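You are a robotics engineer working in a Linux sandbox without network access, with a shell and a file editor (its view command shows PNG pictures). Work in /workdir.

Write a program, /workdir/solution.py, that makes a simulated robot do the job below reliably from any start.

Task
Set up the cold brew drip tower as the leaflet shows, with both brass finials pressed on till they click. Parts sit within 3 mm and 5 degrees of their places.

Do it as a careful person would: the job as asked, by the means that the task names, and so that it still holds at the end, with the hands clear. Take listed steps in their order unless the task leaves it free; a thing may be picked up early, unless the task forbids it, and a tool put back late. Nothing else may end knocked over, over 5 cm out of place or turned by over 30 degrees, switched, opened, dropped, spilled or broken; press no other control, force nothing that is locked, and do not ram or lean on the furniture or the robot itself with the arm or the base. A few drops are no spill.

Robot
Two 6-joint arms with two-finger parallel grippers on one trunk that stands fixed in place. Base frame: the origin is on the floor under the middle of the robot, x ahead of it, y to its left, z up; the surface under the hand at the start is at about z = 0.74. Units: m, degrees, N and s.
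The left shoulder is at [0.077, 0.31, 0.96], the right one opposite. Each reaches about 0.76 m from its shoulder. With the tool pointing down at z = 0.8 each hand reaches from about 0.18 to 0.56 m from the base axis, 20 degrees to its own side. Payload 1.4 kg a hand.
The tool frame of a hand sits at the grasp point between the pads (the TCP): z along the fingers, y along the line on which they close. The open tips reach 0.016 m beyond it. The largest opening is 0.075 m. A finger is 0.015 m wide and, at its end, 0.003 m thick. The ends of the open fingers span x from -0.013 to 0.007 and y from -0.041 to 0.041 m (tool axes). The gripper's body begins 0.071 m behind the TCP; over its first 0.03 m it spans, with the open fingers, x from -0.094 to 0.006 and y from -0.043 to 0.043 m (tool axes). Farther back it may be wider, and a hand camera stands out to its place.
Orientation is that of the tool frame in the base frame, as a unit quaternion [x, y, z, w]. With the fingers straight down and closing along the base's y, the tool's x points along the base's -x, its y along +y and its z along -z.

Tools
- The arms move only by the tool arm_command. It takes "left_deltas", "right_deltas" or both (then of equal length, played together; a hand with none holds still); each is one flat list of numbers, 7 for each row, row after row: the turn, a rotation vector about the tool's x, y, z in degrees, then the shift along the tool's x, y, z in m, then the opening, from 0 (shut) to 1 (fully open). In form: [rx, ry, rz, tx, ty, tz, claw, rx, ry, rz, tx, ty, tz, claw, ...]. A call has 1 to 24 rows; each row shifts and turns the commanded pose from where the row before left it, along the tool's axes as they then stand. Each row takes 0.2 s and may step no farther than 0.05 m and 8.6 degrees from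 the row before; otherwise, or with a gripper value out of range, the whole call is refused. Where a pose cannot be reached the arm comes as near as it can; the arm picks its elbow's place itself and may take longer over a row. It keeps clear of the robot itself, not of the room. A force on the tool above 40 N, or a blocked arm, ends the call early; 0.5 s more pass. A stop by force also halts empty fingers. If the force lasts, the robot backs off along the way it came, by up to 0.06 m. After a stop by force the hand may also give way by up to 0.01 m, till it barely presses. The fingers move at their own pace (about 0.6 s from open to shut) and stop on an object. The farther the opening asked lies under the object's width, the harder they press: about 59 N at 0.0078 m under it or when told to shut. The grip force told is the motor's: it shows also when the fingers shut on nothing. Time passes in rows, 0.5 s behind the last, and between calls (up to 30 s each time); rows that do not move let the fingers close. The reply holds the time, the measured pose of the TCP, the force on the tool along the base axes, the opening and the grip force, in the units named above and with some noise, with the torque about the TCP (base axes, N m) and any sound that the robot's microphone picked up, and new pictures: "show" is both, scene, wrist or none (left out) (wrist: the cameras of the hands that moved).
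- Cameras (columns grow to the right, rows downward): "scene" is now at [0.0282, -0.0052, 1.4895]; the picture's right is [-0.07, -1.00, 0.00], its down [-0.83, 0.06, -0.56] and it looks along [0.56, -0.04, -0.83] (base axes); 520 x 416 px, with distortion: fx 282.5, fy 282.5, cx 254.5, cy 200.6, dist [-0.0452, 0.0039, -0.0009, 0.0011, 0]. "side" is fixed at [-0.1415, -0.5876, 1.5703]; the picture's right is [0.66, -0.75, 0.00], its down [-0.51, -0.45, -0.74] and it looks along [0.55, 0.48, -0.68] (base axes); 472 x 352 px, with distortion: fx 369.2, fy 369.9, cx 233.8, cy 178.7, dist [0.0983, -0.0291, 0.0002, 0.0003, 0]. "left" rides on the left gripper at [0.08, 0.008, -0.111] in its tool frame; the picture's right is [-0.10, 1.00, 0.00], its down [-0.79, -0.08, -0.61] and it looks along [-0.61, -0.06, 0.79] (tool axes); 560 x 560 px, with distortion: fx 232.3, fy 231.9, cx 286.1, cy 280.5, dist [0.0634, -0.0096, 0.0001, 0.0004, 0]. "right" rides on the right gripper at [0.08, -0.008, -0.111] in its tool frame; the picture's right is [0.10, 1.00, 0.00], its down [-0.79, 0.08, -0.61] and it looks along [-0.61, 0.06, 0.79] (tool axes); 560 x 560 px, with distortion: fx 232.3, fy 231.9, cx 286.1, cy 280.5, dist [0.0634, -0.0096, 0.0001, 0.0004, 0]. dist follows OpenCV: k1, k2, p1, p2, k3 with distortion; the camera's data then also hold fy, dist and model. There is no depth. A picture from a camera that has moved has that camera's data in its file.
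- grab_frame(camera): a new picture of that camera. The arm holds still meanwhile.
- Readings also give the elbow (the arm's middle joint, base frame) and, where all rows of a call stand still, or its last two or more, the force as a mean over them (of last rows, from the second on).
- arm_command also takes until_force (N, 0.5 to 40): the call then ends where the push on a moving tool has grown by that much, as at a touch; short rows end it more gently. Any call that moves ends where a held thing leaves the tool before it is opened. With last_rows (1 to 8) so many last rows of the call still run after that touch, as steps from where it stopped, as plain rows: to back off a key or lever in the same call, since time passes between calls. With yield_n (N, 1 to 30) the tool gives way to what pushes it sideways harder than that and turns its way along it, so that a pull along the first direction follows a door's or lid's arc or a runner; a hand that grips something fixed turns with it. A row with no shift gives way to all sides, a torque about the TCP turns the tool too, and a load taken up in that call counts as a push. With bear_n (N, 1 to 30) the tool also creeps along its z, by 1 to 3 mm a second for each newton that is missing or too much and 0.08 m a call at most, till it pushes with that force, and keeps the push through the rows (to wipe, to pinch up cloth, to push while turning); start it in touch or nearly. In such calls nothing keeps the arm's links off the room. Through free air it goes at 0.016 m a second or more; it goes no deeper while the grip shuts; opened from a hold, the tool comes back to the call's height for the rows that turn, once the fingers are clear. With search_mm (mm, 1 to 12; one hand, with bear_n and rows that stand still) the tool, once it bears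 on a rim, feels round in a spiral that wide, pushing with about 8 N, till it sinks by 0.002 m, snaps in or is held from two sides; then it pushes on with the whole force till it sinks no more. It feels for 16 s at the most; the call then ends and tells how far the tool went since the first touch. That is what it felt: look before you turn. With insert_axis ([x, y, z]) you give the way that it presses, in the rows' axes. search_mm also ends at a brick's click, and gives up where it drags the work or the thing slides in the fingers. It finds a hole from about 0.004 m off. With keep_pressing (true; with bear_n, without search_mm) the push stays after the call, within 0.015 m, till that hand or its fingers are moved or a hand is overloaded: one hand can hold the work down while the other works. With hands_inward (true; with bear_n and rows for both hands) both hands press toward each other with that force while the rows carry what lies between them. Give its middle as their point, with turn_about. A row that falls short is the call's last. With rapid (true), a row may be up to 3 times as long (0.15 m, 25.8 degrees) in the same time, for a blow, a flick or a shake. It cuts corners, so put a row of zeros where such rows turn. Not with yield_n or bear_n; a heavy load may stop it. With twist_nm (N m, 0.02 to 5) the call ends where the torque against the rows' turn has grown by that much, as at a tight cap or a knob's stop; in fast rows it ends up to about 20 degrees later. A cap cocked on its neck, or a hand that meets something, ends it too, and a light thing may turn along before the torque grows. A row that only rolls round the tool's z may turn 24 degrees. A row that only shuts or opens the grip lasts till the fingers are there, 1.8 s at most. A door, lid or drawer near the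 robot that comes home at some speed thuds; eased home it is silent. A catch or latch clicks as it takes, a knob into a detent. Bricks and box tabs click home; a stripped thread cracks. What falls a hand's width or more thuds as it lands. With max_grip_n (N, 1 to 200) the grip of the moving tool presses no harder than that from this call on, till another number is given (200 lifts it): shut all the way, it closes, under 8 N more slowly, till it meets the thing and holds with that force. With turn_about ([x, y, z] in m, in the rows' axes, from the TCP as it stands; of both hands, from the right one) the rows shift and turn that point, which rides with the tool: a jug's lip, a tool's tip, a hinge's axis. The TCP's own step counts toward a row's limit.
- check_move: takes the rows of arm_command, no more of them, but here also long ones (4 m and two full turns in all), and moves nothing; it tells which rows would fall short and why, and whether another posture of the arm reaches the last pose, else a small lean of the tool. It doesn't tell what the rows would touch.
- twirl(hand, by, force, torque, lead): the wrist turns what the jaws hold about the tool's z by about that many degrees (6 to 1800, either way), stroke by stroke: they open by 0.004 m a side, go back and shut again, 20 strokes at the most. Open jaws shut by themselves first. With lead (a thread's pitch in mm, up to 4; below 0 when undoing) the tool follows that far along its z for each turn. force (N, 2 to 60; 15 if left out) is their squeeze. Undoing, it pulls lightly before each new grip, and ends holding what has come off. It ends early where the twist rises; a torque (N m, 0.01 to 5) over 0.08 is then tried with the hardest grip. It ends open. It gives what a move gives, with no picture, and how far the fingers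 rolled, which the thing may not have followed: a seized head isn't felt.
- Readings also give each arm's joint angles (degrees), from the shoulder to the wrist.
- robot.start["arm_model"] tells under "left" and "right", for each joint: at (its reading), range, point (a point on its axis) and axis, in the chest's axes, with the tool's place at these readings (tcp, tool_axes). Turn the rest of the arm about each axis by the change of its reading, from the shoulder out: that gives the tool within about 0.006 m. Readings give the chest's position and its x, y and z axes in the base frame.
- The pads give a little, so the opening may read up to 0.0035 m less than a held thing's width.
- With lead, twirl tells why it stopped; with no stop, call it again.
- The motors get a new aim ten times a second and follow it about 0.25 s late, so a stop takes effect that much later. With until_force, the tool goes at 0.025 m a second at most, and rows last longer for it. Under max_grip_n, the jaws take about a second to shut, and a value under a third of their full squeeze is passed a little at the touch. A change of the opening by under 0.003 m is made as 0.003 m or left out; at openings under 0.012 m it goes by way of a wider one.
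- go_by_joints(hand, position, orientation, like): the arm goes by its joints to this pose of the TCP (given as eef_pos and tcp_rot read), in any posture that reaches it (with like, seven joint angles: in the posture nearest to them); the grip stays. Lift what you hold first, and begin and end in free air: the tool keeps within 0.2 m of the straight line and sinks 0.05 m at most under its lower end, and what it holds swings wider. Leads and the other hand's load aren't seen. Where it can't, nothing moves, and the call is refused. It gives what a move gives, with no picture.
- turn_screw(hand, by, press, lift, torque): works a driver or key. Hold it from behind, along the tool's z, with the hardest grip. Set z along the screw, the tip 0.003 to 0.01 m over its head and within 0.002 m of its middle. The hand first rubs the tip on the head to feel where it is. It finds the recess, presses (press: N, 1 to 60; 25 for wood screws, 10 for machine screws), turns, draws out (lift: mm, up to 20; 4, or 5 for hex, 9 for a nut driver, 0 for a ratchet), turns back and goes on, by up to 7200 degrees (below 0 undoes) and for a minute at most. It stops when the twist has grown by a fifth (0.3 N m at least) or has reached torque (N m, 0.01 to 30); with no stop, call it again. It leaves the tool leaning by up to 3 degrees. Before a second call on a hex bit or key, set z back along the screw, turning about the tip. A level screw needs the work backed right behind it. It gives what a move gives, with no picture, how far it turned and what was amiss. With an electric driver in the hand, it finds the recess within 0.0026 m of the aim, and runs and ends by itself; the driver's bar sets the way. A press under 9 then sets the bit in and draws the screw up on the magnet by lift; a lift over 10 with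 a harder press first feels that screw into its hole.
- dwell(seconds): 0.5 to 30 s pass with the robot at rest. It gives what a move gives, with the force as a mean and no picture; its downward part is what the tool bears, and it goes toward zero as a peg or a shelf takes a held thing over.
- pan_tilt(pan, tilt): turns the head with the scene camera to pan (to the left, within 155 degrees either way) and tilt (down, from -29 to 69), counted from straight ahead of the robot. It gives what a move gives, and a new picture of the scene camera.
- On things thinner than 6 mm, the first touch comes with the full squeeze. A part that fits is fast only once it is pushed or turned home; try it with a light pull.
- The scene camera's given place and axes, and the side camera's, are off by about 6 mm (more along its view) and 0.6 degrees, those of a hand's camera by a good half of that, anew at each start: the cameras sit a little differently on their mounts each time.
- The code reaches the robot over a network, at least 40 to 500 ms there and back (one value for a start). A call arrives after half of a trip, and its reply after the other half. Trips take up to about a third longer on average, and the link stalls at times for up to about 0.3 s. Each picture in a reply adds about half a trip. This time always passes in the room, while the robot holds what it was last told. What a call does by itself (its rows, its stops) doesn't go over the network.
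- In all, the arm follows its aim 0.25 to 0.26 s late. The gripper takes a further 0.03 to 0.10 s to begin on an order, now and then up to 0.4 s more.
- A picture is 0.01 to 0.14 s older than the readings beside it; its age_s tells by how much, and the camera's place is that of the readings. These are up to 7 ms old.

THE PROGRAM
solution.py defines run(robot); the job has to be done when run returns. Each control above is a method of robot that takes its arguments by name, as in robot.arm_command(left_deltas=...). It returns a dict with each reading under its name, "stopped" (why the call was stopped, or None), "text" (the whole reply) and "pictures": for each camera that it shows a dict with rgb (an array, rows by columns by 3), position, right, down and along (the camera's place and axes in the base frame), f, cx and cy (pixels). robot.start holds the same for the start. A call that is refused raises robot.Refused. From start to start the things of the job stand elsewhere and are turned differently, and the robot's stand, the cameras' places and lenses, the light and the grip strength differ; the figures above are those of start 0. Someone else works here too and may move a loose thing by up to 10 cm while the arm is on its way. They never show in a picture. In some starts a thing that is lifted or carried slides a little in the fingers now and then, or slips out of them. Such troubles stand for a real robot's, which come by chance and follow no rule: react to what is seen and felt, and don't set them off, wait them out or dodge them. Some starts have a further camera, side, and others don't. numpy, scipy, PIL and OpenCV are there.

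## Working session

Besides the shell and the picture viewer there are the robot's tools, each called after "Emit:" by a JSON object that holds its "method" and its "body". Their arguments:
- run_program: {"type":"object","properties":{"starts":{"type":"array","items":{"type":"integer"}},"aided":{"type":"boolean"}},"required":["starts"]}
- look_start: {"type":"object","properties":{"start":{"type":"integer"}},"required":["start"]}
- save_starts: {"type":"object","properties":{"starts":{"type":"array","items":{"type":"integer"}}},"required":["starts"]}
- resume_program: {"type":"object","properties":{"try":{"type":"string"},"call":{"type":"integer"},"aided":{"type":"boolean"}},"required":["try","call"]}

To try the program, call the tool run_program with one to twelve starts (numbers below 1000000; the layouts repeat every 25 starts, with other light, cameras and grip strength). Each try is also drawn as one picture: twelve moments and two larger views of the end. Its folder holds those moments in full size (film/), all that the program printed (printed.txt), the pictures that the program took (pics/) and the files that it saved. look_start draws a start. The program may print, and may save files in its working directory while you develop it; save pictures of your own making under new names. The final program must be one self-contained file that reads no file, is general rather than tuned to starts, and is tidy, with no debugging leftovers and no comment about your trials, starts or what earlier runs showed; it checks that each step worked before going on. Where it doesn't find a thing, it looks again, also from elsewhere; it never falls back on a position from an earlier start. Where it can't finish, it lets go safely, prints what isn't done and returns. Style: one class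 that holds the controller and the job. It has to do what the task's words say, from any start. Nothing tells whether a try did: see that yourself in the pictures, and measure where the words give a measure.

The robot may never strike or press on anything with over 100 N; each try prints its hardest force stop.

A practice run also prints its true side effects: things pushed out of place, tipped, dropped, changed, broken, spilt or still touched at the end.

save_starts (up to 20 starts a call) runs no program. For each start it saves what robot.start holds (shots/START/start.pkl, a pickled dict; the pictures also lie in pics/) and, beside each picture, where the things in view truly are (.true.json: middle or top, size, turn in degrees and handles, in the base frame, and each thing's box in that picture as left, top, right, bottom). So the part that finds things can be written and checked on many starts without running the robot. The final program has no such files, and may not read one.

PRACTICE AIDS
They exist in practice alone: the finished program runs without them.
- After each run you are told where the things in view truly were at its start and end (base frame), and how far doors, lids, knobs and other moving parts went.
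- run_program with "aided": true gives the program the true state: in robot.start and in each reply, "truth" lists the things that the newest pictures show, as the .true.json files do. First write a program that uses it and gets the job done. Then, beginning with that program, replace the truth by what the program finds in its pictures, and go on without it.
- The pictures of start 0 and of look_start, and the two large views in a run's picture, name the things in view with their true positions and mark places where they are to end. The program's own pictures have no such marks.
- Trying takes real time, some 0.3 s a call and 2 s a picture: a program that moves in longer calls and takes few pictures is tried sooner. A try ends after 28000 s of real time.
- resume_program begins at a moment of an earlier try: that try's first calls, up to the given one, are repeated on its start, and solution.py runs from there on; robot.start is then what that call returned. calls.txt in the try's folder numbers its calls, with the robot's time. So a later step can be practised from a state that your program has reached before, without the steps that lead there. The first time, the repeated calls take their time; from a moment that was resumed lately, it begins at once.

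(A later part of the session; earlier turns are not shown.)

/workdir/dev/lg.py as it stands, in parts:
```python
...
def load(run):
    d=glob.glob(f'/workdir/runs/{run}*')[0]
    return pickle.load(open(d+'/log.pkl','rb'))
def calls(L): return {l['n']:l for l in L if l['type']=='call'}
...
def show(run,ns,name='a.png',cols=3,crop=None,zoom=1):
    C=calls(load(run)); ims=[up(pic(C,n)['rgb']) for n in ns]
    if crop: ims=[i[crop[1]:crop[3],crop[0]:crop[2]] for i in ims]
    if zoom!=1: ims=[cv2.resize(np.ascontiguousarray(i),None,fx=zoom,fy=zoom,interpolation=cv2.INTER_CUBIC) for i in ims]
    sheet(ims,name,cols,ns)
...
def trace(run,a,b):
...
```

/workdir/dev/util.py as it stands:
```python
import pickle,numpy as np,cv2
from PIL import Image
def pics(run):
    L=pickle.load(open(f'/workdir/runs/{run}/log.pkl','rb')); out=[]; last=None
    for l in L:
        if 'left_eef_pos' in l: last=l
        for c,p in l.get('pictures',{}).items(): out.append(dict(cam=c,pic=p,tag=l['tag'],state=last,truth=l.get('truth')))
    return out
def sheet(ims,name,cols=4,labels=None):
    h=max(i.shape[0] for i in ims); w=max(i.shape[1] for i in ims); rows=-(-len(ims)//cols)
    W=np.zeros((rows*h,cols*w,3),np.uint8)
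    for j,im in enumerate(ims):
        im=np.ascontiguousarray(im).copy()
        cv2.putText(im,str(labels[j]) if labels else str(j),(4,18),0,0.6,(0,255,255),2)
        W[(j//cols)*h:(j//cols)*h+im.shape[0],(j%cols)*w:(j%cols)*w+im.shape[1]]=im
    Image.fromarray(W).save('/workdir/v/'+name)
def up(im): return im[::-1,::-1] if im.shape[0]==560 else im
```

```bash
cd /workdir; cat dev/job.py
```

```text
class Trouble(Exception):
    """A step did not go as planned."""


class DripTower:
    """Finds the parts, and stacks them in the leaflet's order."""

    def __init__(self, robot):
        self.robot = robot
        self.state = robot.start
        self.things = {}
        self.parts = []
        self.placed = []
        self.heard = ""
        self.arms = {}
        for hand in HANDS:
            tool = node(hand, self.reading(hand))
            picture = robot.start["pictures"][hand]
            camera = node(hand + " camera", inv(tool.local) @ camera_pose(picture), tool)
            self.arms[hand] = SimpleNamespace(tool=tool, camera=camera, claw=1.0, held=None, lessons=[], model=None,
                                              last=None, parked=False)
            self.find_mount(hand, picture)
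            for y in (-0.15, 0.15):
                T = pose([0.42, 0.2 * side_of(hand) + y, 0.88], tool_axes(0, 0.3))
                self.learn(hand, T, np.zeros(6), spread(6, 6, 4, 4) ** 2)

    # ------------------------------------------------------------ where the hands truly are

    def reading(self, hand):
        return pose(self.state[hand + "_eef_pos"], Rotation.from_quat(self.state[hand + "_tcp_rot"]).as_matrix())

    def opening(self, hand):
        return self.state[hand + "_opening"]

    def find_mount(self, hand, picture):
        """Finds how the camera sits on the hand from the outline of the open fingers."""
        arm = self.arms[hand]
        fingers = [node(f"finger {side}", pose([0, side * self.opening(hand) / 2, 0]), arm.tool,
                        make_shape(wire=FINGER_OUTLINE * [1, side, 1])) for side in (-1, 1)]
        return locate(make_view(picture, arm.camera), fingers, arm.camera, spread(3.5, 3.5, 0.2, 0.2)).mean

    def learn(self, hand, reading, error, doubt):
        """Adds a seen error of the reading to the arm's error model, a Gaussian process."""
        arm = self.arms[hand]
        arm.lessons = arm.lessons[-39:] + [(reading, error_terms(hand, reading), error, doubt + CHANCE_ERROR)]
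        readings, terms, errors, doubts = zip(*arm.lessons)
        terms = np.vstack(terms)
        K = terms @ terms.T + np.kron([[likeness(a, b) for a in readings] for b in readings], LOCAL_ERROR)
        for k, doubt in enumerate(doubts):
            K[6 * k:6 * k + 6, 6 * k:6 * k + 6] += doubt
        back = np.linalg.inv(K)
        arm.model = SimpleNamespace(readings=readings, terms=terms, back=back, weights=back @ np.concatenate(errors))

    def expected_error(self, hand, reading):
        """The error of a reading, as a twist in the tool frame, and its covariance."""
        model = self.arms[hand].model
        terms = error_terms(hand, reading)
        link = terms @ model.terms.T + np.kron([likeness(reading, other) for other in model.readings], LOCAL_ERROR)
        return link @ model.weights, terms @ terms.T + LOCAL_ERROR + CHANCE_ERROR - link @ model.back @ link.T

    def error_at(self, hand, reading):
        """The expected error, with what the newest picture showed beyond it."""
        error, last = self.expected_error(hand, reading)[0], self.arms[hand].last
        return exp6(error if last is None else error + likeness(reading, last[0]) ** 2 * last[1])

    def reading_for(self, hand, true):
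        reading = true
        for _ in range(2):
            reading = true @ inv(self.error_at(hand, reading))
        return reading

    def tool(self, hand):
        return self.arms[hand].tool.local

    # ------------------------------------------------------------ moving

    def row(self, hand, here, there):
        twist = log6(inv(here) @ there)
        return [*twist[3:] / DEG, *twist[:3], self.arms[hand].claw]

    def command(self, hand, rows, **options):
        self.state = self.robot.arm_command(**{hand + "_deltas": np.ravel(rows).tolist()}, **options)
        self.heard += self.state["text"].lower()
        arm = self.arms[hand]
        arm.tool.local = self.reading(hand) @ self.error_at(hand, self.reading(hand))
        return self.state["stopped"]

    def move(self, hand, targets, step=0.03, settle=False, **options):
        """Goes through true tool poses. With settle, the last millimetres always come from above and from the
        same side, which takes up the play of the joints. Returns why it was stopped, if it was."""
        arm = self.arms[hand]
        arm.parked = False
        goals = [self.reading_for(hand, T) for T in targets]
        legs = [(goal, step) for goal in goals]
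        if settle:
            aside = shifted(goals[-1], 0.005 * posture(hand, goals[-1]).across * side_of(hand) + 0.006 * UP)
            legs[-1:] = [(aside, step), (aside, step), (goals[-1], 0.002)]
        rows, here = [], self.reading(hand)
        for goal, pace in legs:
            way = log6(inv(here) @ goal)
            n = int(np.ceil(max(np.linalg.norm(way[:3]) / pace, np.linalg.norm(way[3:]) / (6 * DEG), 1)))
            shares = np.r_[0.4, np.ones(n - 1), 0.45, 0.15] if n > 1 and pace > 0.01 else np.ones(n)
            start = here
            for share in np.cumsum(shares) / shares.sum():
                there = start @ exp6(way * share)
                rows.append(self.row(hand, here, there))
                here = there
        if settle:
            rows.append([0] * 6 + [arm.claw])
        for first in range(0, len(rows), 24):
            stopped = self.command(hand, rows[first:first + 24], **options)
            if stopped:
                return stopped
        return None

    def set_fingers(self, hand, opening, **options):
        arm = self.arms[hand]
        arm.claw = min(opening / 0.075, 1.0)
        self.command(hand, [[0] * 6 + [arm.claw]] * 2, **options)

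    def clearance(self, hand, poses, opening, gripped=None, carried=None, ignore=()):
        """How near the hand comes to the table and the things at each of the tool poses. The fingers may touch
        the gripped thing; a carried one (its pose in the tool frame) counts as a part of the hand."""
        fingers, body = gripper_balls(opening)
        balls = np.vstack([body, fingers])
        if carried is not None:
            skin = apply(carried, gripped.shape.skin)
            balls = np.vstack([balls, np.c_[skin, np.zeros(len(skin))]])
        poses = np.asarray(poses)
        points = balls[:, :3] @ poses[:, :3, :3].transpose(0, 2, 1) + poses[:, None, :3, 3]
        gaps = points[..., 2] - TABLE
        for thing in self.things.values():
            if thing.name in ignore or (thing is gripped and carried is not None):
                continue
            n = len(body) if thing is gripped else len(balls)
            local = apply(inv(world(thing)), points[:, :n])
            near = np.linalg.norm(local - thing.shape.centre, axis=-1) < thing.shape.radius + 0.07
            gaps[:, :n][near] = np.minimum(gaps[:, :n][near], distance_to(thing.shape, local[near]))
        gaps -= balls[:, 3]
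        return gaps[:, :len(body)].min(1), gaps[:, len(body):].min(1)

    def room(self, hand, poses):
        """The least room to a joint limit over true tool poses."""
        back = inv(self.error_at(hand, poses[0]))
        return min(posture(hand, T @ back).room for T in poses)

    def route(self, hand, start, goal, opening, part=None, carried=None):
        """The lowest way from one tool pose to another that stays clear of everything, and its clearance."""
        best = None
        low = min(start[2, 3], goal[2, 3])
        for height in low + np.arange(0, 0.36, 0.02):
            for pulled in (0.0, 0.06):
                tops = [shifted(T, UP * max(height - T[2, 3], 0)) for T in (start, goal)]
                corners = [start, tops[0], tops[1], goal]
                if pulled:
                    middle = between(*tops, 0.5)
                    corners.insert(2, shifted(middle, -pulled * turn(UP * bearing(hand, middle[:3, 3]))[:, 0]))
                path = [between(a, b, share) for a, b in zip(corners, corners[1:])
                        for share in np.linspace(0, 1, int(np.linalg.norm(log6(inv(a) @ b) * [1, 1, 1, .15, .15, .15])
                                                           / 0.015) + 2)]
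                if self.room(hand, path[1::2]) < DEG:
                    continue
                gaps = np.minimum(*self.clearance(hand, path, opening, part, carried))
                ways = [np.linalg.norm([T[:2, 3] - end[:2, 3] for T in path], axis=1) for end in (start, goal)]
                wanted = np.minimum.reduce([0.025 + 0 * gaps] + [
                    min(gap, 0.012) - 0.002 + 0.25 * way for gap, way in zip(gaps[[0, -1]], ways)])
                spare = np.min(gaps - wanted)
                if best is None or spare > best[1]:
                    steps = [b for a, b in zip(corners, corners[1:]) if not np.allclose(a, b, atol=1e-4)]
                    best = steps or [goal], spare
                if spare > 0:
                    return best
        return best or (None, -1.0)

    def travel(self, hand, goal, settle=True):
        arm = self.arms[hand]
        opening = max(self.opening(hand), arm.claw * 0.075)
        way, spare = self.route(hand, self.tool(hand), goal, opening, arm.held, arm.held and arm.held.local)
        if spare < -0.012:
            raise Trouble(f"no clear way for the {hand} hand")
        return self.move(hand, way, 0.025 if arm.held else 0.04, settle)

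    def park(self, hand):
        arm = self.arms[hand]
        if not arm.parked:
            goal = pose([0.27, 0.42 * side_of(hand), 1.02], tool_axes(0.3 * side_of(hand), 15 * DEG))
            self.travel(hand, goal, settle=False)
            arm.parked = True

    # ------------------------------------------------------------ looking

    def survey(self):
        """Finds the base and the trays with their parts, from the head and then with both hands."""
        for hand in HANDS:
            self.move(hand, [shifted(self.tool(hand), UP * max(1.0 - self.tool(hand)[2, 3], 0))])
            self.park(hand)
        picture = self.robot.pan_tilt(pan=0, tilt=55)["pictures"]["scene"]
        head = make_view(picture, node("head", camera_pose(picture)))
        for name, y in (("base", 0), ("frame tray", 0.25), ("glass tray", -0.25)):
            self.things[name] = node(name, pose([0.46, y, TABLE]), None, SHAPES[name], kind=name, home=None,
                                     doubt=spread(4, 0, 0, 1))
        for k, (kind, tray, place) in enumerate(KIT):
            part = node(f"{kind} {k}", pose(np.array(place) * MM), self.things[tray], SHAPES[kind], kind=kind,
                        home=pose(np.array(place) * MM), doubt=spread(0.7, 0.1, 0.1, 0.3))
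            self.things[part.name] = part
            self.parts.append(part)
        for name in ("frame tray", "glass tray", "base"):
            group = [t for t in self.things.values() if name in lineage(t)]
            locate(head, group, self.things[name], spread(90, 0, 0, 9), tries=12000, keep=5)
        things = list(self.things.values())
        fit([head], things, [(head.camera, spread(6, 9, 0.6, 0.6), head.camera.local)]
            + [(t, spread(20, 0, 0, 3), t.local) for t in things if t.parent is None])
        base = world(self.things["base"])[:3, 3]
        for hand in HANDS:
            spot = base + [-0.04, 0.11 * side_of(hand), 0.22]
            self.travel(hand, pose(spot, tool_axes(-0.25 * side_of(hand), 15 * DEG)))
            self.look(hand, search=True)
            self.park(hand)
        for thing in things:
            if thing.parent is None:
                thing.doubt = spread(1, 0, 0, 0.3)

    def hand_view(self, hand):
        reply = self.robot.grab_frame(camera=hand)
        self.heard += reply["text"].lower()
        view = make_view(reply["pictures"][hand], self.arms[hand].camera)
        mask_own_gripper(view, self.opening(hand))
        return view

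    def look(self, hand, search=False, settled=True, unsure=(), ignore=(), leeway=None):
        """Takes a picture with a hand, and fits the hand, what it holds and all things to it. unsure lists things
        with the leeway that they get this time; those under ignore only hide others."""
        arm = self.arms[hand]
        view = self.hand_view(hand)
        reading = self.reading(hand)
        blockers = list(self.things.values())
        things = [t for t in blockers if t.name not in ignore]
        standing = [t for t in things if t is not arm.held]
        doubt = self.expected_error(hand, reading)[1]
        if leeway is None:
            leeway = np.linalg.cholesky(doubt + spread(1.2, 1.2, 0.2, 0.2) ** 2)
        wider = {thing.name: more for thing, more in unsure}
        before = [(n, n.local) for n in things + [arm.tool]]
        loose = [(t, wider.get(t.name, t.doubt), t.local if t.home is None else t.home) for t in things]
        loose.append((arm.tool, 1.5 * leeway, arm.tool.local))
        best = None
        for reach in (leeway, leeway + spread(3, 3, 0.7, 0.7)):
            for n, local in before:
                n.local = local
            if search or best is not None or np.sqrt(np.diag(doubt)[:3].sum()) > 0.002:
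                locate(view, standing, arm.tool, reach, blockers, tries=4000 if search or best else 1000, keep=3)
            result = fit([view], things, loose, blockers)
            result.scene = mean_match(result, standing)
            result.poses = [n.local for n, _ in before]
            if best is None or result.scene > best.scene:
                best = result
            if best.scene > 0.65:
                break
        best.view, best.good = view, best.scene > 0.5
        for (n, local), fitted in zip(before, best.poses):
            n.local = fitted if best.good and (n is arm.tool or self.shows(best, n)) else local
        if best.good:
            error = log6(inv(reading) @ arm.tool.local)
            if settled:
                self.learn(hand, reading, error, 9 * best.doubt[hand])
            arm.last = reading, error - self.expected_error(hand, reading)[0]
        return best

    def shows(self, seen, thing):
        return seen.count[thing.name] >= 6 and seen.match[thing.name] > 0.42

    def check(self, seen, *things):
        if not seen.good:
            raise Trouble("the table does not look as it did")
        for thing in things:
            if seen.count[thing.name] >= 6 and not self.shows(seen, thing):
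                raise Trouble(f"the {thing.kind} is not where it should be")

    def check_grip(self, hand):
        part = self.arms[hand].held
        if abs(self.opening(hand) + 0.001 - HANDLING[part.kind].width) > 0.003:
            raise Trouble(f"the {part.kind} is not in the fingers")

    # ------------------------------------------------------------ planning

    def grip_pose(self, part, T, heading, pitch, height, end=0):
        """The tool pose that grips a part standing at T. A plate is taken between its big hole and one end."""
        R = tool_axes(heading, pitch)
        point = apply(T, [0, end * 0.0585, height])
        return pose(point - HANDLING[part.kind].ahead * R[:, 2], R)

    def ready_pose(self, part, grip):
        """Where the open hand waits before it goes down to a grip."""
        if part.kind == "plate":
            return shifted(grip, 0.03 * UP)
        return shifted(grip, 0.015 * UP - 0.035 * grip[:3, 2])

    def best_heading(self, hand, part, T, pitch, height, end, rise):
        """The heading at which the hand is most at ease gripping a part at T, and the cost of it."""
        how = HANDLING[part.kind]
        natural = bearing(hand, T[:3, 3])
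        if end:
            headings = [(heading_of(T) + np.pi / 2) % np.pi - np.pi / 2]
        else:
            headings = natural + np.arange(-60, 61, 10) * DEG
        options = []
        for heading in headings:
            grip = self.grip_pose(part, T, heading, pitch, height, end)
            poses = [grip, self.ready_pose(part, grip), shifted(grip, rise * UP)]
            room = self.room(hand, poses)
            if room > 1.5 * DEG:
                options.append((heading, poses, room))
        if not options:
            return None, np.inf
        kept, part.local = part.local, inv(world(part.parent)) @ T if part.parent else T
        body, fingers = self.clearance(hand, [P for _, poses, _ in options for P in poses], how.gap, part)
        part.local = kept
        best = None, np.inf
        for (heading, _, room), near, close in zip(options, body.reshape(-1, 3).min(1), fingers.reshape(-1, 3).min(1)):
            if near < 0.003 or close < -0.001:
                continue
            cost = (abs(heading - natural) / DEG / 25) ** 2 + (max(12 - room / DEG, 0) / 4) ** 2 \
                + (max(22 - near / MM, 0) / 6) ** 2 + (max(12 - close / MM, 0) / 5) ** 2
            if cost < best[1]:
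                best = heading, cost
        return best

    def plan(self, step):
        """Chooses the part, the hand and the grip for a step."""
        kind, seat, depth = step.kind, self.seat_pose(step), step.entry - step.z
        how = HANDLING[kind]
        plans = []
        for part in self.parts:
            if part.kind != kind or any(part is p for p in self.placed):
                continue
            aside = apply(inv(world(self.things["base"])), world(part)[:3, 3])[1]
            for hand in HANDS:
                across = 8.0 * (aside * side_of(hand) < -0.08)
                for pitch in np.arange(20, 71, 5) * DEG:
                    for rank, height in enumerate(how.heights):
                        for end in (-1, 1) if kind == "plate" else (0,):
                            taking, a = self.best_heading(hand, part, world(part), pitch, height, end, 0.05)
                            if taking is None:
                                continue
                            putting, b = self.best_heading(hand, part, seat, pitch, height, end, depth + how.hover)
                            if putting is not None:
                                cost = a + b + across + ((pitch - how.pitch) / DEG / 10) ** 2 + 0.7 * rank
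                                plans.append(SimpleNamespace(part=part, hand=hand, pitch=pitch, height=height, end=end,
                                                             taking=taking, putting=putting, cost=cost))
        best = None
        for plan in sorted(plans, key=lambda plan: plan.cost)[:12]:
            if best is not None and plan.cost > best.cost:
                break
            start, goal = [self.grip_pose(plan.part, T, heading, plan.pitch, plan.height, plan.end)
                           for T, heading in ((world(plan.part), plan.taking), (seat, plan.putting))]
            _, spare = self.route(plan.hand, shifted(start, how.rise * UP), shifted(goal, (depth + how.hover) * UP),
                                  how.width, plan.part, inv(start) @ world(plan.part))
            plan.cost += (max(-spare / MM, 0) / 3) ** 2
            if spare > -0.012 and (best is None or plan.cost < best.cost):
                best = plan
        if best is None:
            raise Trouble(f"no hand can bring the {kind} to its place")
        return best

    # ------------------------------------------------------------ the job

    def grip_leeway(self, part, slide, swing):
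        """How a part may shift in the fingers: along their faces (mm) and about their closing line (degrees)."""
        in_tool = np.diag([slide * MM, 0.4 * MM, slide * MM, 0.5 * DEG, swing * DEG, 0.5 * DEG])
        if part.kind == "plate":
            in_tool += np.diag([0, 0.5 * MM, 0, 1.5 * DEG, 0, 1.5 * DEG])
        return adjoint(inv(part.local)) @ in_tool

    def take(self, plan):
        hand, part, how = plan.hand, plan.part, HANDLING[plan.part.kind]
        arm = self.arms[hand]

        def grip():
            T = world(part)
            heading = heading_of(T) if plan.end else plan.taking
            return self.grip_pose(part, T, heading, plan.pitch, plan.height, plan.end)

        arm.claw = min(how.gap / 0.075, 1.0)
        self.travel(hand, self.ready_pose(part, grip()))
        self.check(self.look(hand, unsure=[(part, spread(2, 0.1, 0.1, 1))]), part)
        part.home = None
        near = between(grip(), self.ready_pose(part, grip()), 0.5 if plan.end else 0.25)
        self.move(hand, [near], 0.015, settle=True)
        self.check(self.look(hand), part)
        self.move(hand, [grip()], 0.004)
        if np.linalg.norm(grip()[:3, 3] - self.tool(hand)[:3, 3]) > 0.002:
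            self.move(hand, [grip()], 0.004)
        self.set_fingers(hand, 0)
        attach(part, arm.tool)
        arm.held = part
        self.check_grip(hand)
        if not plan.end:
            part.local[1, 3] -= apply(part.local, [0, 0, plan.height])[1]
        self.move(hand, [shifted(self.tool(hand), how.rise * UP)], 0.008)
        self.check_grip(hand)
        part.doubt = self.grip_leeway(part, 1.0, 1.0)
        self.check(self.look(hand, settled=False, unsure=[(part, self.grip_leeway(part, 2, 1.5))]), part)

    def seat_pose(self, step):
        """Where a part's foot belongs: on the pegs or in the opening of the parts below it, as they truly stand."""
        base = world(self.things["base"])
        seat = base @ pose([0, step.y, step.z])
        tops = [apply(world(self.placed[k]), [0, 0, step.entry - STEPS[k].z]) for k in step.on]
        if tops:
            seat[:2, 3] = np.mean(tops, 0)[:2]
        if len(tops) == 2:
            line = (tops[1] - tops[0]) * np.sign(STEPS[step.on[1]].y)
            seat[:3, :3] = turn(UP * np.arctan2(-line[0], line[1]))
        return seat

    def put(self, plan, step):
        hand, part, how = plan.hand, plan.part, HANDLING[plan.part.kind]
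        arm = self.arms[hand]
        base = self.things["base"]
        depth = step.entry - step.z
        seat = node("seat", inv(world(base)) @ self.seat_pose(step), base)

        def over(height):
            T = world(seat)
            if not plan.end:
                T = pose(T[:3, 3], turn(UP * heading_of(pose(R=tool_axes(plan.putting, plan.pitch)) @ part.local)))
            return shifted(T, height * UP) @ inv(part.local)

        def watch(**options):
            self.check_grip(hand)
            self.check(self.look(hand, **options), part)
            return inv(world(seat)) @ world(part)

        self.travel(hand, over(how.hover + depth))
        watch()
        for _ in range(4):
            seat.local = inv(world(base)) @ self.seat_pose(step)
            self.move(hand, [over(depth + 0.005)], 0.008, settle=True)
            off = watch()
            if np.hypot(*off[:2, 3]) < 0.0009 and tilt_of(off) < 1.2 * DEG:
                break
        floor, stuck = 0.0025 * (part.kind == "finial"), 0
        while off[2, 3] > floor + 0.0012:
            height = off[2, 3]
            goal = depth - 0.004 if height > depth - 0.001 else max(height - 0.02, floor + 0.0004)
            self.move(hand, [over(goal)], 0.003, until_force=15)
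            off = watch(settled=False)
            stuck = stuck + 1 if height - off[2, 3] < 0.3 * (height - goal) else 0
            if stuck == 2 or np.hypot(*off[:2, 3]) > 0.004:
                if off[2, 3] < floor + 0.003:
                    break
                raise Trouble(f"the {part.kind} does not go onto its seat")
        if part.kind == "finial":
            self.press(hand, part, world(seat))
        self.set_fingers(hand, how.gap)
        arm.held = None
        attach(part, base)
        part.local = part.home = pose([0, step.y, step.z], turn(UP * heading_of(part.local) * (not plan.end)))
        part.doubt = spread(how.play, 0.15, 0.15, 0.3)
        self.placed.append(part)
        self.move(hand, [self.ready_pose(part, self.tool(hand))], 0.01)
        self.check(self.look(hand, settled=False), part)

    def press(self, hand, part, seat):
        """Pushes a held finial straight down, harder step by step, till it snaps. The arm is soft, so each joint
        is aimed ahead by what it will give, and the camera keeps the pillar from being pushed aside."""
        arm = self.arms[hand]
        swaying = [p.name for p, step in zip(self.placed, STEPS) if step.z > 0.14]
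        gap = seat[:3, 3] - world(part)[:3, 3]
        true, aim, last = shifted(self.tool(hand), gap), self.reading(hand), arm.last
        rest, drift = shifted(aim, gap), np.zeros(3)

        def push(force):
            nonlocal aim
            goal = leaning(hand, true, -force * UP) @ inv(true) @ shifted(rest, -drift)
            path = [between(aim, goal, share) for share in (0, 0.25, 0.5, 0.75, 1, 1, 1)]
            aim = goal
            return self.command(hand, [self.row(hand, a, b) for a, b in zip(path, path[1:])])

        self.heard = ""
        for force in range(6, 35, 4):
            if push(force):
                aim = self.reading(hand)
                break
            if "snap" in self.heard or "click" in self.heard:
                break
            arm.tool.local = true
            self.look(hand, settled=False, ignore=swaying, leeway=spread(1.5, 0.7, 0.8, 0.8))
            aside = np.r_[(world(part) - seat)[:2, 3], 0]
            if np.linalg.norm(aside) > 0.006:
                break
            drift += 0.6 * aside
        drift /= 2
        push(force / 2)
        drift[:] = 0
        arm.last = last
        push(0)
        if "snap" not in self.heard and "click" not in self.heard:
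            raise Trouble("the finial did not click")

    def build(self):
        if not self.things:
            self.survey()
        for step in STEPS[len(self.placed):]:
            plan = self.plan(step)
            for hand in HANDS:
                if hand != plan.hand:
                    self.park(hand)
            self.take(plan)
            self.put(plan, step)
        for hand in HANDS:
            self.park(hand)


def run(robot):
    DripTower(robot).build()
```

```bash
cd /workdir; sed -n 318,362p dev/main.py; cat dev/hook.py; cat dev/lg.py; ls runs
```

```text
def distance_to(shape, points):
    """Distance of points in the shape's frame from its solids; below zero inside."""
    best = np.full(points.shape[:-1], np.inf)
    height = points[..., 2]
    parts = []
    for r0, z0, r1, z1, x, y in shape.cones + shape.glass:
        r = r0 + (r1 - r0) * np.clip((height - z0) / (z1 - z0), 0, 1)
        parts.append((np.hypot(points[..., 0] - x, points[..., 1] - y) - r, np.maximum(z0 - height, height - z1)))
    for normals, reach, hole in shape.slabs:
        beyond = points @ normals.T - reach
        aside = beyond[..., :-2].max(-1)
        if hole:
            aside = np.maximum(aside, hole - np.hypot(points[..., 0], points[..., 1]))
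        parts.append((aside, beyond[..., -2:].max(-1)))
    for aside, beyond in parts:
        best = np.minimum(best, np.hypot(aside.clip(0), beyond.clip(0)) + np.maximum(aside, beyond).clip(None, 0))
    return best


def gripper_balls(opening):
    """The hand as balls in the tool frame (x, y, z, radius): the fingers, and all behind them."""
    fingers = []
    for z in (14, 6, -4, -16, -30, -44, -58):
        back, thick = -7 - 0.7 * (14 - z), np.interp(z, (-54, -13, 15), (23, 7, 2.4))
        for x in np.linspace(back, 6, int((6 - back) / 14) + 2):
            fingers += [(x, side * (opening / MM / 2 + y), z, 1) for side in (-1, 1) for y in (0, thick)]
    half = max(43, opening / MM / 2 + 27) - 8
    body = [(x, y, z, 9) for x in np.linspace(-86, -1, 6) for y in np.linspace(-half, half, 7) for z in (-69, -92)]
    body += [(-44, 0, z, 33) for z in range(-115, -260, -25)] + [(-100, 0, -165, 40), (86, 0, -119, 23)]
    body += [(x, 0, -122, 6) for x in range(0, 70, 10)]
    return np.array(fingers) * MM, np.array(body) * MM


# ---------------------------------------------------------------- pictures

def make_view(picture, camera):
    height, width = picture["rgb"].shape[:2]
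    return SimpleNamespace(
        camera=camera, image=picture["rgb"].astype(np.float32), size=np.array([width, height]),
        focal=np.array([picture["f"], picture.get("fy", picture["f"])]),
        middle=np.array([picture["cx"], picture["cy"]]), dist=np.asarray(picture.get("dist", np.zeros(5)), float),
        free=np.ones((height, width), np.uint8), responses={})


def camera_pose(picture):


# ---- dev logging (not part of the final program)
import pickle, time, traceback, copy, os
KINDS = {'drip tower base':'base','long pillar':'long pillar','short pillar':'short pillar','holder plate':'plate','small carafe':'carafe','grounds chamber':'grounds chamber','stem filter':'filter','water chamber':'water chamber','chamber lid':'lid','brass finial':'finial','tower glass tray':'glass tray','tower frame tray':'frame tray'}
LOG = []
def r1(v, k=1): return ' '.join(f'{x:.{k}f}' for x in np.ravel(v))
class Spy:
    def __init__(s, robot):
        s.r = robot; s.start = robot.start; s.Refused = robot.Refused; s.n = 0; s.truth = robot.start.get('truth'); s.pic = None; s.clock = 0
    def __getattr__(s, name):
        def call(**kw):
            rep = getattr(s.r, name)(**kw); s.n += 1
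            if rep.get('pictures'): s.truth = rep.get('truth'); s.pic = list(rep['pictures'].values())[0]
            s.clock = rep.get('clock', s.clock)
            LOG.append(dict(type='call', n=s.n, name=name, kw=kw, rep={k: v for k, v in rep.items()}))
            if name == 'arm_command':
                h = 'left' if 'left_deltas' in kw else 'right'
                extra = [l for l in rep['text'].split('\n') if not l.startswith(('left_', 'right_', 'clock', 'chest', 'head', 'left joints', 'right joints'))]
                opts = {k: v for k, v in kw.items() if 'deltas' not in k and k != 'insert_axis'}
                if extra or opts or rep['stopped'] or h + '_mean force' in rep:
                    print(f'  #{s.n} t{s.clock} {h} {opts} F {rep[h+"_force"]} open {rep[h+"_opening"]*1000:.1f} grip {rep[h+"_grip_force"]} stop {str(rep["stopped"])[:90]}', [e for e in extra if not e.startswith('stopped')])
            return rep
        return call
def true_foot(t):
    return np.array(t['centre'])
def snapshot(job):
    return {k: (t.parent.name if t.parent else None, t.local.copy()) for k, t in list(job.things.items()) + [(h, a.tool) for h, a in job.arms.items()] + [(h + ' camera', a.camera) for h, a in job.arms.items()]}
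def wrap(name, fn):
    orig = getattr(DripTower, name)
    setattr(DripTower, name, lambda self, *a, **k: fn(orig, self, *a, **k))
def _look(orig, self, hand, *a, **k):
    before = snapshot(self); T0 = self.tool(hand).copy(); t0 = time.process_time()
    res = orig(self, hand, *a, **k)
    spy = self.robot; part = getattr(self, '_part', None); s = ''
    if part is not None:
        s = f'{part.name} m {res.match.get(part.name,0):.2f}/{res.count.get(part.name,0)}'
        if part is self.arms[hand].held:
            d = part.local @ inv(before[part.name][1]); s += f' slid {r1(d[:3,3]/MM)} {r1(log6(d)[3:]/DEG)}'
        base = world(self.things['base']); T = inv(base) @ world(part)
        if abs(T[1, 3]) < 0.09:
            s += f' at {r1(T[:3,3]/MM)} tilt {r1(T[:2,2]/DEG)}' + (f' yaw {heading_of(T)/DEG:.1f}' if part.kind == 'plate' else '')
            tr = [t for t in spy.truth or [] if KINDS.get(t['name']) == part.kind]; tb = [t for t in spy.truth or [] if t['name'] == 'drip tower base']
            if tr and tb:
                c = apply(world(part), part.shape.centre); t = min(tr, key=lambda t: np.linalg.norm(t['centre'] - c))
                v = (np.array(t['centre']) - tb[0]['centre']) @ base[:3, :3]
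                s += f' | true mid {r1(v[:2]/MM,0)} foot {(t["foot_top_z"][0]-TABLE)/MM:.0f} tilt {t["tilt"]}'
    print(f' #{spy.n} look {hand[0]} scene {res.scene:.2f} dhand {r1((self.tool(hand)[:3,3]-T0[:3,3])/MM)} {s} cpu {time.process_time()-t0:.1f}')
    LOG.append(dict(type='look', n=spy.n, hand=hand, before=before, after=snapshot(self), truth=spy.truth, opening=self.opening(hand), reading=self.reading(hand), match=res.match, count=res.count, part=part and part.name))
    return res
def _plan(orig, self, *a, **k):
    pickle.dump({k: v for k, v in self.__dict__.items() if k not in ('robot', 'state')}, open(f'state{self.robot.n}.pkl', 'wb'))
    t0 = time.process_time(); p = orig(self, *a, **k); self._part = p.part
    print(f'PLAN #{self.robot.n} t{self.robot.clock} {p.part.name} {p.hand} pitch {p.pitch/DEG:.0f} h {p.height/MM:.0f} end {p.end} az {p.taking/DEG:.0f}->{p.putting/DEG:.0f} cost {p.cost:.1f} cpu {time.process_time()-t0:.1f}')
    return p
wrap('look', _look); wrap('plan', _plan)
_run = run
def run(robot):
    spy = Spy(robot); LOG.append(dict(type='start', rep=robot.start))
    try:
        if robot.start.get('clock', 1) > 0.5:
            path, n = open('/workdir/dev/resume.txt').read().split(); spy.n = int(n)
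            job = DripTower.__new__(DripTower); job.__dict__.update(pickle.load(open(f'/workdir/runs/{path}/state{n}.pkl', 'rb')))
            job.robot = spy; job.state = spy.dwell(seconds=0.5)
            for t in job.things.values(): t.shape = SHAPES[getattr(t, 'kind', t.name)]
            job.build()
        else:
            _run(spy)
        print('DONE')
    except Exception as e:
        print('TROUBLE', e if isinstance(e, Trouble) else traceback.format_exc()[-700:])
        spy.dwell(seconds=2); spy.grab_frame(camera='scene')
    finally:
        pickle.dump(LOG, open('log.pkl', 'wb'))
        print('cpu', round(time.process_time()), 'calls', spy.n); print(' ' * 2500)
import sys,pickle; sys.path.insert(0,'/workdir/dev')
import numpy as np, cv2
from util import sheet, up
from sol import *
np.set_printoptions(precision=1,suppress=True,linewidth=200)
import glob
def load(run):
    d=glob.glob(f'/workdir/runs/{run}*')[0]
    return pickle.load(open(d+'/log.pkl','rb'))
def calls(L): return {l['n']:l for l in L if l['type']=='call'}
def looks(L): return {l['n']:l for l in L if l['type']=='look'}
def pic(C,n): return list(C[n]['rep']['pictures'].values())[0]
def show(run,ns,name='a.png',cols=3,crop=None,zoom=1):
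    C=calls(load(run)); ims=[up(pic(C,n)['rgb']) for n in ns]
    if crop: ims=[i[crop[1]:crop[3],crop[0]:crop[2]] for i in ims]
    if zoom!=1: ims=[cv2.resize(np.ascontiguousarray(i),None,fx=zoom,fy=zoom,interpolation=cv2.INTER_CUBIC) for i in ims]
    sheet(ims,name,cols,ns)
def rd(rep,h): return pose(rep[h+'_eef_pos'],Rotation.from_quat(rep[h+'_tcp_rot']).as_matrix())
def trace(run,a,b):
    C=calls(load(run)); prev={}
    for n in sorted(C):
        c=C[n]; r=c['rep']
        if c['name']!='arm_command': continue
        h='left' if 'left_deltas' in c['kw'] else 'right'; T=rd(r,h)
        if a<=n<=b and h in prev:
            P=prev[h]; G=P.copy()
            for row in np.reshape(c['kw'][h+'_deltas'],(-1,7)): G=G@exp6(np.r_[row[3:6],row[:3]*DEG])
            print(n,h[0],{k:v for k,v in c['kw'].items() if 'delt' not in k and k!='insert_axis'},'cmd',(G[:3,3]-P[:3,3])/MM,'got',(T[:3,3]-P[:3,3])/MM,'rot',log6(inv(G)@T)[3:]/DEG,'F',r[h+'_force'],'j',r[h+'_joint angles'])
        prev[h]=T
def kind_of(name): return name if name in SHAPES else name.rsplit(' ',1)[0]
def scene(snap):
    N={k:node(k,T.copy(),None,SHAPES.get(kind_of(k))) for k,(p,T) in snap.items()}
    for k,(p,T) in snap.items(): N[k].parent=N[p] if p else None
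    return N
def view_of(L,n,which='after'):
    l=looks(L)[n]; N=scene(l[which]); v=make_view(pic(calls(L),n),N[l['hand']+' camera']); mask_own_gripper(v,l['opening'])
    return v,N,[t for t in N.values() if t.shape is not None],l
def draw(v,things,zoom=2,crop=None):
    im=cv2.resize(v.image.astype(np.uint8),None,fx=zoom,fy=zoom,interpolation=cv2.INTER_CUBIC)
    for s in edge_samples(v,things,things,4.0):
        for u in s.uv: cv2.circle(im,tuple(np.round((u+.5)*zoom-.5).astype(int)),1,(0,255,0),-1)
    im=up(im[::1]) if im.shape[0]==560 else (im[::-1,::-1] if v.size[0]==560 else im)
    return im[crop[1]*zoom:crop[3]*zoom,crop[0]*zoom:crop[2]*zoom] if crop else im
def overlay(run,ns,name='a.png',cols=2,zoom=2,crop=None,which='after'):
    L=load(run); sheet([draw(*view_of(L,n,which)[::2],zoom,crop) for n in ns],name,cols,ns)
def score(cases,shape,scale=0.6):
    tot=cnt=0
    for v,N,things,name in cases:
        p=N[name]; probe=node('probe',np.eye(4),p,shape)
        for s in edge_samples(v,[probe],[t for t in things if t is not p],1.5):
            find_edges(s,3); edge_equations(s,[],scale); tot+=s.match.sum(); cnt+=len(s.match)
    return tot/max(cnt,1)
003_start4
004_start0
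005_start22
006_start22
007_start22
008_start22
009_start22
010_start22
011_start22
012_start0
012_start1
012_start2
012_start22
012_start3
```

```bash
cd /workdir; ls runs/012_start3; grep -v '^ *$' runs/012_start3/printed.txt | sed -E 's/ cpu [0-9.]+$//; s/ stop None//; s/\[\]//' | cut -c1-220 | tail -32
```

```text
calls.txt
film
film.png
log.pkl
pics
printed.txt
solution.py
state100.pkl
state11.pkl
state31.pkl
state54.pkl
state74.pkl
  #80 t147.9 left {} F [-2.0, 1.2, 2.3] open 66.3 grip 52.0 
 #82 look l scene 0.79 dhand -0.2 -2.7 -0.4 plate 5 m 0.87/377 slid -0.8 -0.2 0.1 -0.5 -0.1 -0.9
 #85 look l scene 0.77 dhand 0.4 -0.0 -1.0 plate 5 m 0.89/378 slid 0.1 -0.1 -0.1 -0.0 -0.0 -0.0 at -1.0 4.4 174.4 tilt -0.1 -0.4 yaw -0.1 | true mid -2 5 foot 174 tilt 1
 #87 look l scene 0.81 dhand -0.9 -1.3 1.0 plate 5 m 0.87/377 slid -0.1 0.0 0.1 0.1 -0.0 0.0 at -1.6 -0.8 166.6 tilt -0.2 -0.2 yaw -0.3 | true mid -2 0 foot 167 tilt 0
 #89 look l scene 0.82 dhand 0.1 -0.1 -0.5 plate 5 m 0.86/378 slid 0.0 0.0 -0.0 0.0 -0.0 0.0 at -0.8 0.4 162.3 tilt 0.1 -0.1 yaw -0.3 | true mid -1 1 foot 162 tilt 0
 #91 look l scene 0.81 dhand -0.4 0.5 0.4 plate 5 m 0.87/377 slid -0.0 -0.0 0.0 -0.0 -0.0 -0.0 at -0.4 -0.8 164.5 tilt -0.0 0.2 yaw -0.4 | true mid -1 -1 foot 165 tilt 0
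  #92 t166.7 left {'until_force': 15} F [2.6, -2.7, 0.4] open 66.3 grip 51.6 
 #93 look l scene 0.81 dhand -0.1 -0.5 -0.5 plate 5 m 0.88/377 slid 0.0 0.0 -0.0 -0.0 0.0 0.0 at -0.8 -0.5 154.1 tilt 0.2 0.1 yaw -0.4 | true mid -1 0 foot 154 tilt 0
  #94 t168.9 left {'until_force': 15} F [-0.2, 0.7, 0.3] open 66.3 grip 51.8 
 #95 look l scene 0.82 dhand 0.1 -0.3 0.6 plate 5 m 0.85/352 slid 0.0 -0.0 0.0 -0.0 0.0 -0.0 at 0.1 -1.1 139.4 tilt -0.1 -0.1 yaw 0.0 | true mid -0 -1 foot 140 tilt 0
  #96 t170.1 left {'until_force': 15} F [4.1, -4.2, 3.7] open 66.3 grip 51.7 
 #97 look l scene 0.82 dhand 0.1 0.2 -0.3 plate 5 m 0.84/353 slid 0.0 0.0 -0.0 0.0 -0.0 -0.0 at 0.3 -1.1 136.9 tilt -0.5 0.1 yaw -0.0 | true mid -0 -1 foot 137 tilt 0
  #98 t172.2 left {} F [-0.1, 0.9, -0.2] open 75.0 grip 0.2 
 #100 look l scene 0.83 dhand -0.4 -0.2 -0.6 plate 5 m 0.87/392 at -0.3 -0.8 136.8 tilt -0.1 -0.0 yaw 0.0 | true mid -0 -1 foot 137 tilt 0
PLAN #100 t173.6 grounds chamber 7 right pitch 40 h 50 end 0 az 5->28 cost 0.3
 #103 look r scene 0.81 dhand 1.8 -1.2 -0.2 grounds chamber 7 m 0.73/166
 #105 look r scene 0.78 dhand 0.1 0.1 0.2 grounds chamber 7 m 0.69/185
  #107 t189.9 right {} F [-1.3, -0.8, 3.7] open 58.0 grip 52.0 
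 #109 look r scene 0.80 dhand 0.1 0.3 -0.1 grounds chamber 7 m 0.74/149 slid -0.2 -0.1 0.9 -0.1 0.6 0.0
 #112 look r scene 0.84 dhand -0.5 0.1 -0.0 grounds chamber 7 m 0.79/149 slid 0.5 0.2 -0.6 -0.0 0.0 0.0 at -2.4 -1.5 167.8 tilt -0.1 0.2 | true mid -2 -1 foot 167 tilt 1
 #114 look r scene 0.86 dhand 0.1 -0.1 -0.2 grounds chamber 7 m 0.76/148 slid -0.1 0.0 0.1 -0.0 -0.0 0.0 at 1.6 -0.9 151.9 tilt -0.1 -0.1 | true mid 2 -0 foot 151 tilt 1
 #116 look r scene 0.86 dhand -0.0 -0.1 0.1 grounds chamber 7 m 0.75/148 slid 0.0 -0.0 -0.0 0.0 -0.0 -0.0 at 0.2 -0.5 152.1 tilt -0.1 -0.1 | true mid 1 -0 foot 151 tilt 1
  #117 t205.7 right {'until_force': 15} F [-0.6, -0.9, 0.9] open 58.0 grip 51.9 
 #118 look r scene 0.84 dhand -0.1 -0.1 0.0 grounds chamber 7 m 0.76/129 slid -0.0 0.0 0.1 -0.1 0.0 0.1 at -0.7 -0.1 142.9 tilt -0.1 0.2 | true mid 0 0 foot 142 tilt 1
  #119 t208.1 right {'until_force': 15} F [-0.7, -0.3, 0.7] open 58.0 grip 52.4 
 #120 look r scene 0.85 dhand -1.2 0.5 -0.1 grounds chamber 7 m 0.81/108 slid 1.2 -0.2 -1.4 0.1 0.4 -0.1 at -1.5 -0.6 124.0 tilt -0.2 0.4 | true mid 1 1 foot 123 tilt 1
  #121 t209.7 right {'until_force': 15} F [-0.8, -0.1, 0.8] open 58.0 grip 52.1 
 #122 look r scene 0.83 dhand -0.6 0.6 -0.2 grounds chamber 7 m 0.77/115 slid -0.5 0.0 0.6 -0.0 -0.2 0.0 at 1.1 0.4 121.9 tilt -0.3 -0.1 | true mid 3 2 foot 121 tilt 1
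  #123 t211.3 right {} F [-3.4, -1.5, -0.6] open 75.0 grip 0.0 
 #125 look r scene 0.77 dhand 0.5 0.2 -0.2 grounds chamber 7 m 0.24/125 at 0.0 0.0 121.0 tilt 0.0 0.0 | true mid 7 3 foot 125 tilt 32
TROUBLE the grounds chamber is not where it should be
cpu 27 calls 127
```

```bash
cd /workdir; python3 -c "
import sys; sys.path.insert(0,'dev')
from lg import *
show('012_start3',[116,120,122,125],'a.png',cols=2,crop=(130,100,430,400),zoom=2)
trace('012_start3',117,125)
L=load('012_start3'); C=calls(L)
print(C[123]['rep']['text']); print(C[124]['rep']['text'])
"; cat dev/util.py
```

```text
117 r {'until_force': 15} cmd [ 0.1  0.1 -9.1] got [-0.8  0.5 -9.2] rot [ 0.3  0.  -0.1] F [-0.6, -0.9, 0.9] j [29.6, 16.7, 0.0, 102.4, 19.0, 90.8, -2.2]
119 r {'until_force': 15} cmd [  1.   -0.5 -20. ] got [  1.9   0.3 -19. ] rot [ 0.3 -0.   0.1] F [-0.7, -0.3, 0.7] j [29.5, 18.2, 0.0, 104.9, 15.0, 90.8, -2.2]
121 r {'until_force': 15} cmd [ 1.9 -0.2 -2.6] got [ 2.4 -0.4 -1.8] rot [ 0.2 -0.   0.1] F [-0.8, -0.1, 0.8] j [29.1, 18.7, 0.0, 104.7, 14.6, 90.2, -2.4]
123 r {} cmd [0. 0. 0.] got [1.7 0.4 0.4] rot [-0.1 -0.3  0.1] F [-3.4, -1.5, -0.6] j [29.0, 18.8, 0.0, 104.7, 14.1, 90.0, -2.4]
124 r {} cmd [-20.7 -10.8  41.1] got [-19.8 -10.8  38. ] rot [-0.2  0.2  0.1] F [0.0, 0.3, -3.5] j [28.9, 11.9, 0.0, 104.4, 21.5, 89.8, -2.4]
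clock: 211.3
left_eef_pos: [0.2638, 0.4179, 1.0186]
left_tcp_rot: [-0.17, 0.979, 0.018, 0.113]
left_force: [0.1, -0.4, -0.2]
left_mean force: [-0.33, -0.35, -0.1]
left_wrist_torque: [0.02, -0.04, 0.02]
left_opening: 0.075
left_grip_force: 0.0
left_joint angles: [-29.9, -9.8, 0.0, 103.8, 73.0, 87.5, -10.0]
left_elbow: [0.039, 0.2879, 1.2199]
right_eef_pos: [0.4738, -0.073, 0.9174]
right_tcp_rot: [-0.252, 0.898, 0.083, 0.351]
right_force: [-3.4, -1.5, -0.6]
right_mean force: [-2.72, -1.01, 0.91]
right_wrist_torque: [0.01, 0.01, -0.04]
right_opening: 0.075
right_grip_force: 0.0
right_joint angles: [29.0, 18.8, 0.0, 104.7, 14.1, 90.0, -2.4]
right_elbow: [0.152, -0.249, 1.2098]
right joints allow a turn about the tool's z of: [120.0, -120.0]
chest position: [0.0001, 0.0002, 0.9599]
chest axes: [[1.0, 0.0, 0.0], [0.0, 1.0, 0.0], [0.0, 0.0, 1.0]]
head pan, tilt: [0.0, 55.0]
clock: 213.0
left_eef_pos: [0.2638, 0.4179, 1.0186]
left_tcp_rot: [-0.17, 0.979, 0.018, 0.113]
left_force: [-0.2, -0.1, -0.4]
left_wrist_torque: [0.04, -0.02, -0.01]
left_opening: 0.075
left_grip_force: 0.1
left_joint angles: [-29.9, -9.8, 0.0, 103.8, 73.0, 87.5, -10.0]
left_elbow: [0.039, 0.2879, 1.2199]
right_eef_pos: [0.454, -0.0838, 0.9554]
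right_tcp_rot: [-0.252, 0.898, 0.084, 0.349]
right_force: [0.0, 0.3, -3.5]
right_wrist_torque: [0.05, -0.09, -0.03]
right_opening: 0.075
right_grip_force: 0.1
right_joint angles: [28.9, 11.9, 0.0, 104.4, 21.5, 89.8, -2.4]
right_elbow: [0.125, -0.264, 1.218]
right joints allow a turn about the tool's z of: [120.0, -120.0]
chest position: [0.0001, 0.0002, 0.9599]
chest axes: [[1.0, 0.0, 0.0], [0.0, 1.0, 0.0], [0.0, 0.0, 1.0]]
head pan, tilt: [0.0, 55.0]
import pickle,numpy as np,cv2
from PIL import Image
def pics(run):
    L=pickle.load(open(f'/workdir/runs/{run}/log.pkl','rb')); out=[]; last=None
    for l in L:
        if 'left_eef_pos' in l: last=l
        for c,p in l.get('pictures',{}).items(): out.append(dict(cam=c,pic=p,tag=l['tag'],state=last,truth=l.get('truth')))
    return out
def sheet(ims,name,cols=4,labels=None):
    h=max(i.shape[0] for i in ims); w=max(i.shape[1] for i in ims); rows=-(-len(ims)//cols)
    W=np.zeros((rows*h,cols*w,3),np.uint8)
    for j,im in enumerate(ims):
        im=np.ascontiguousarray(im).copy()
        cv2.putText(im,str(labels[j]) if labels else str(j),(4,18),0,0.6,(0,255,255),2)
        W[(j//cols)*h:(j//cols)*h+im.shape[0],(j%cols)*w:(j%cols)*w+im.shape[1]]=im
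    Image.fromarray(W).save('/workdir/v/'+name)
def up(im): return im[::-1,::-1] if im.shape[0]==560 else im
```

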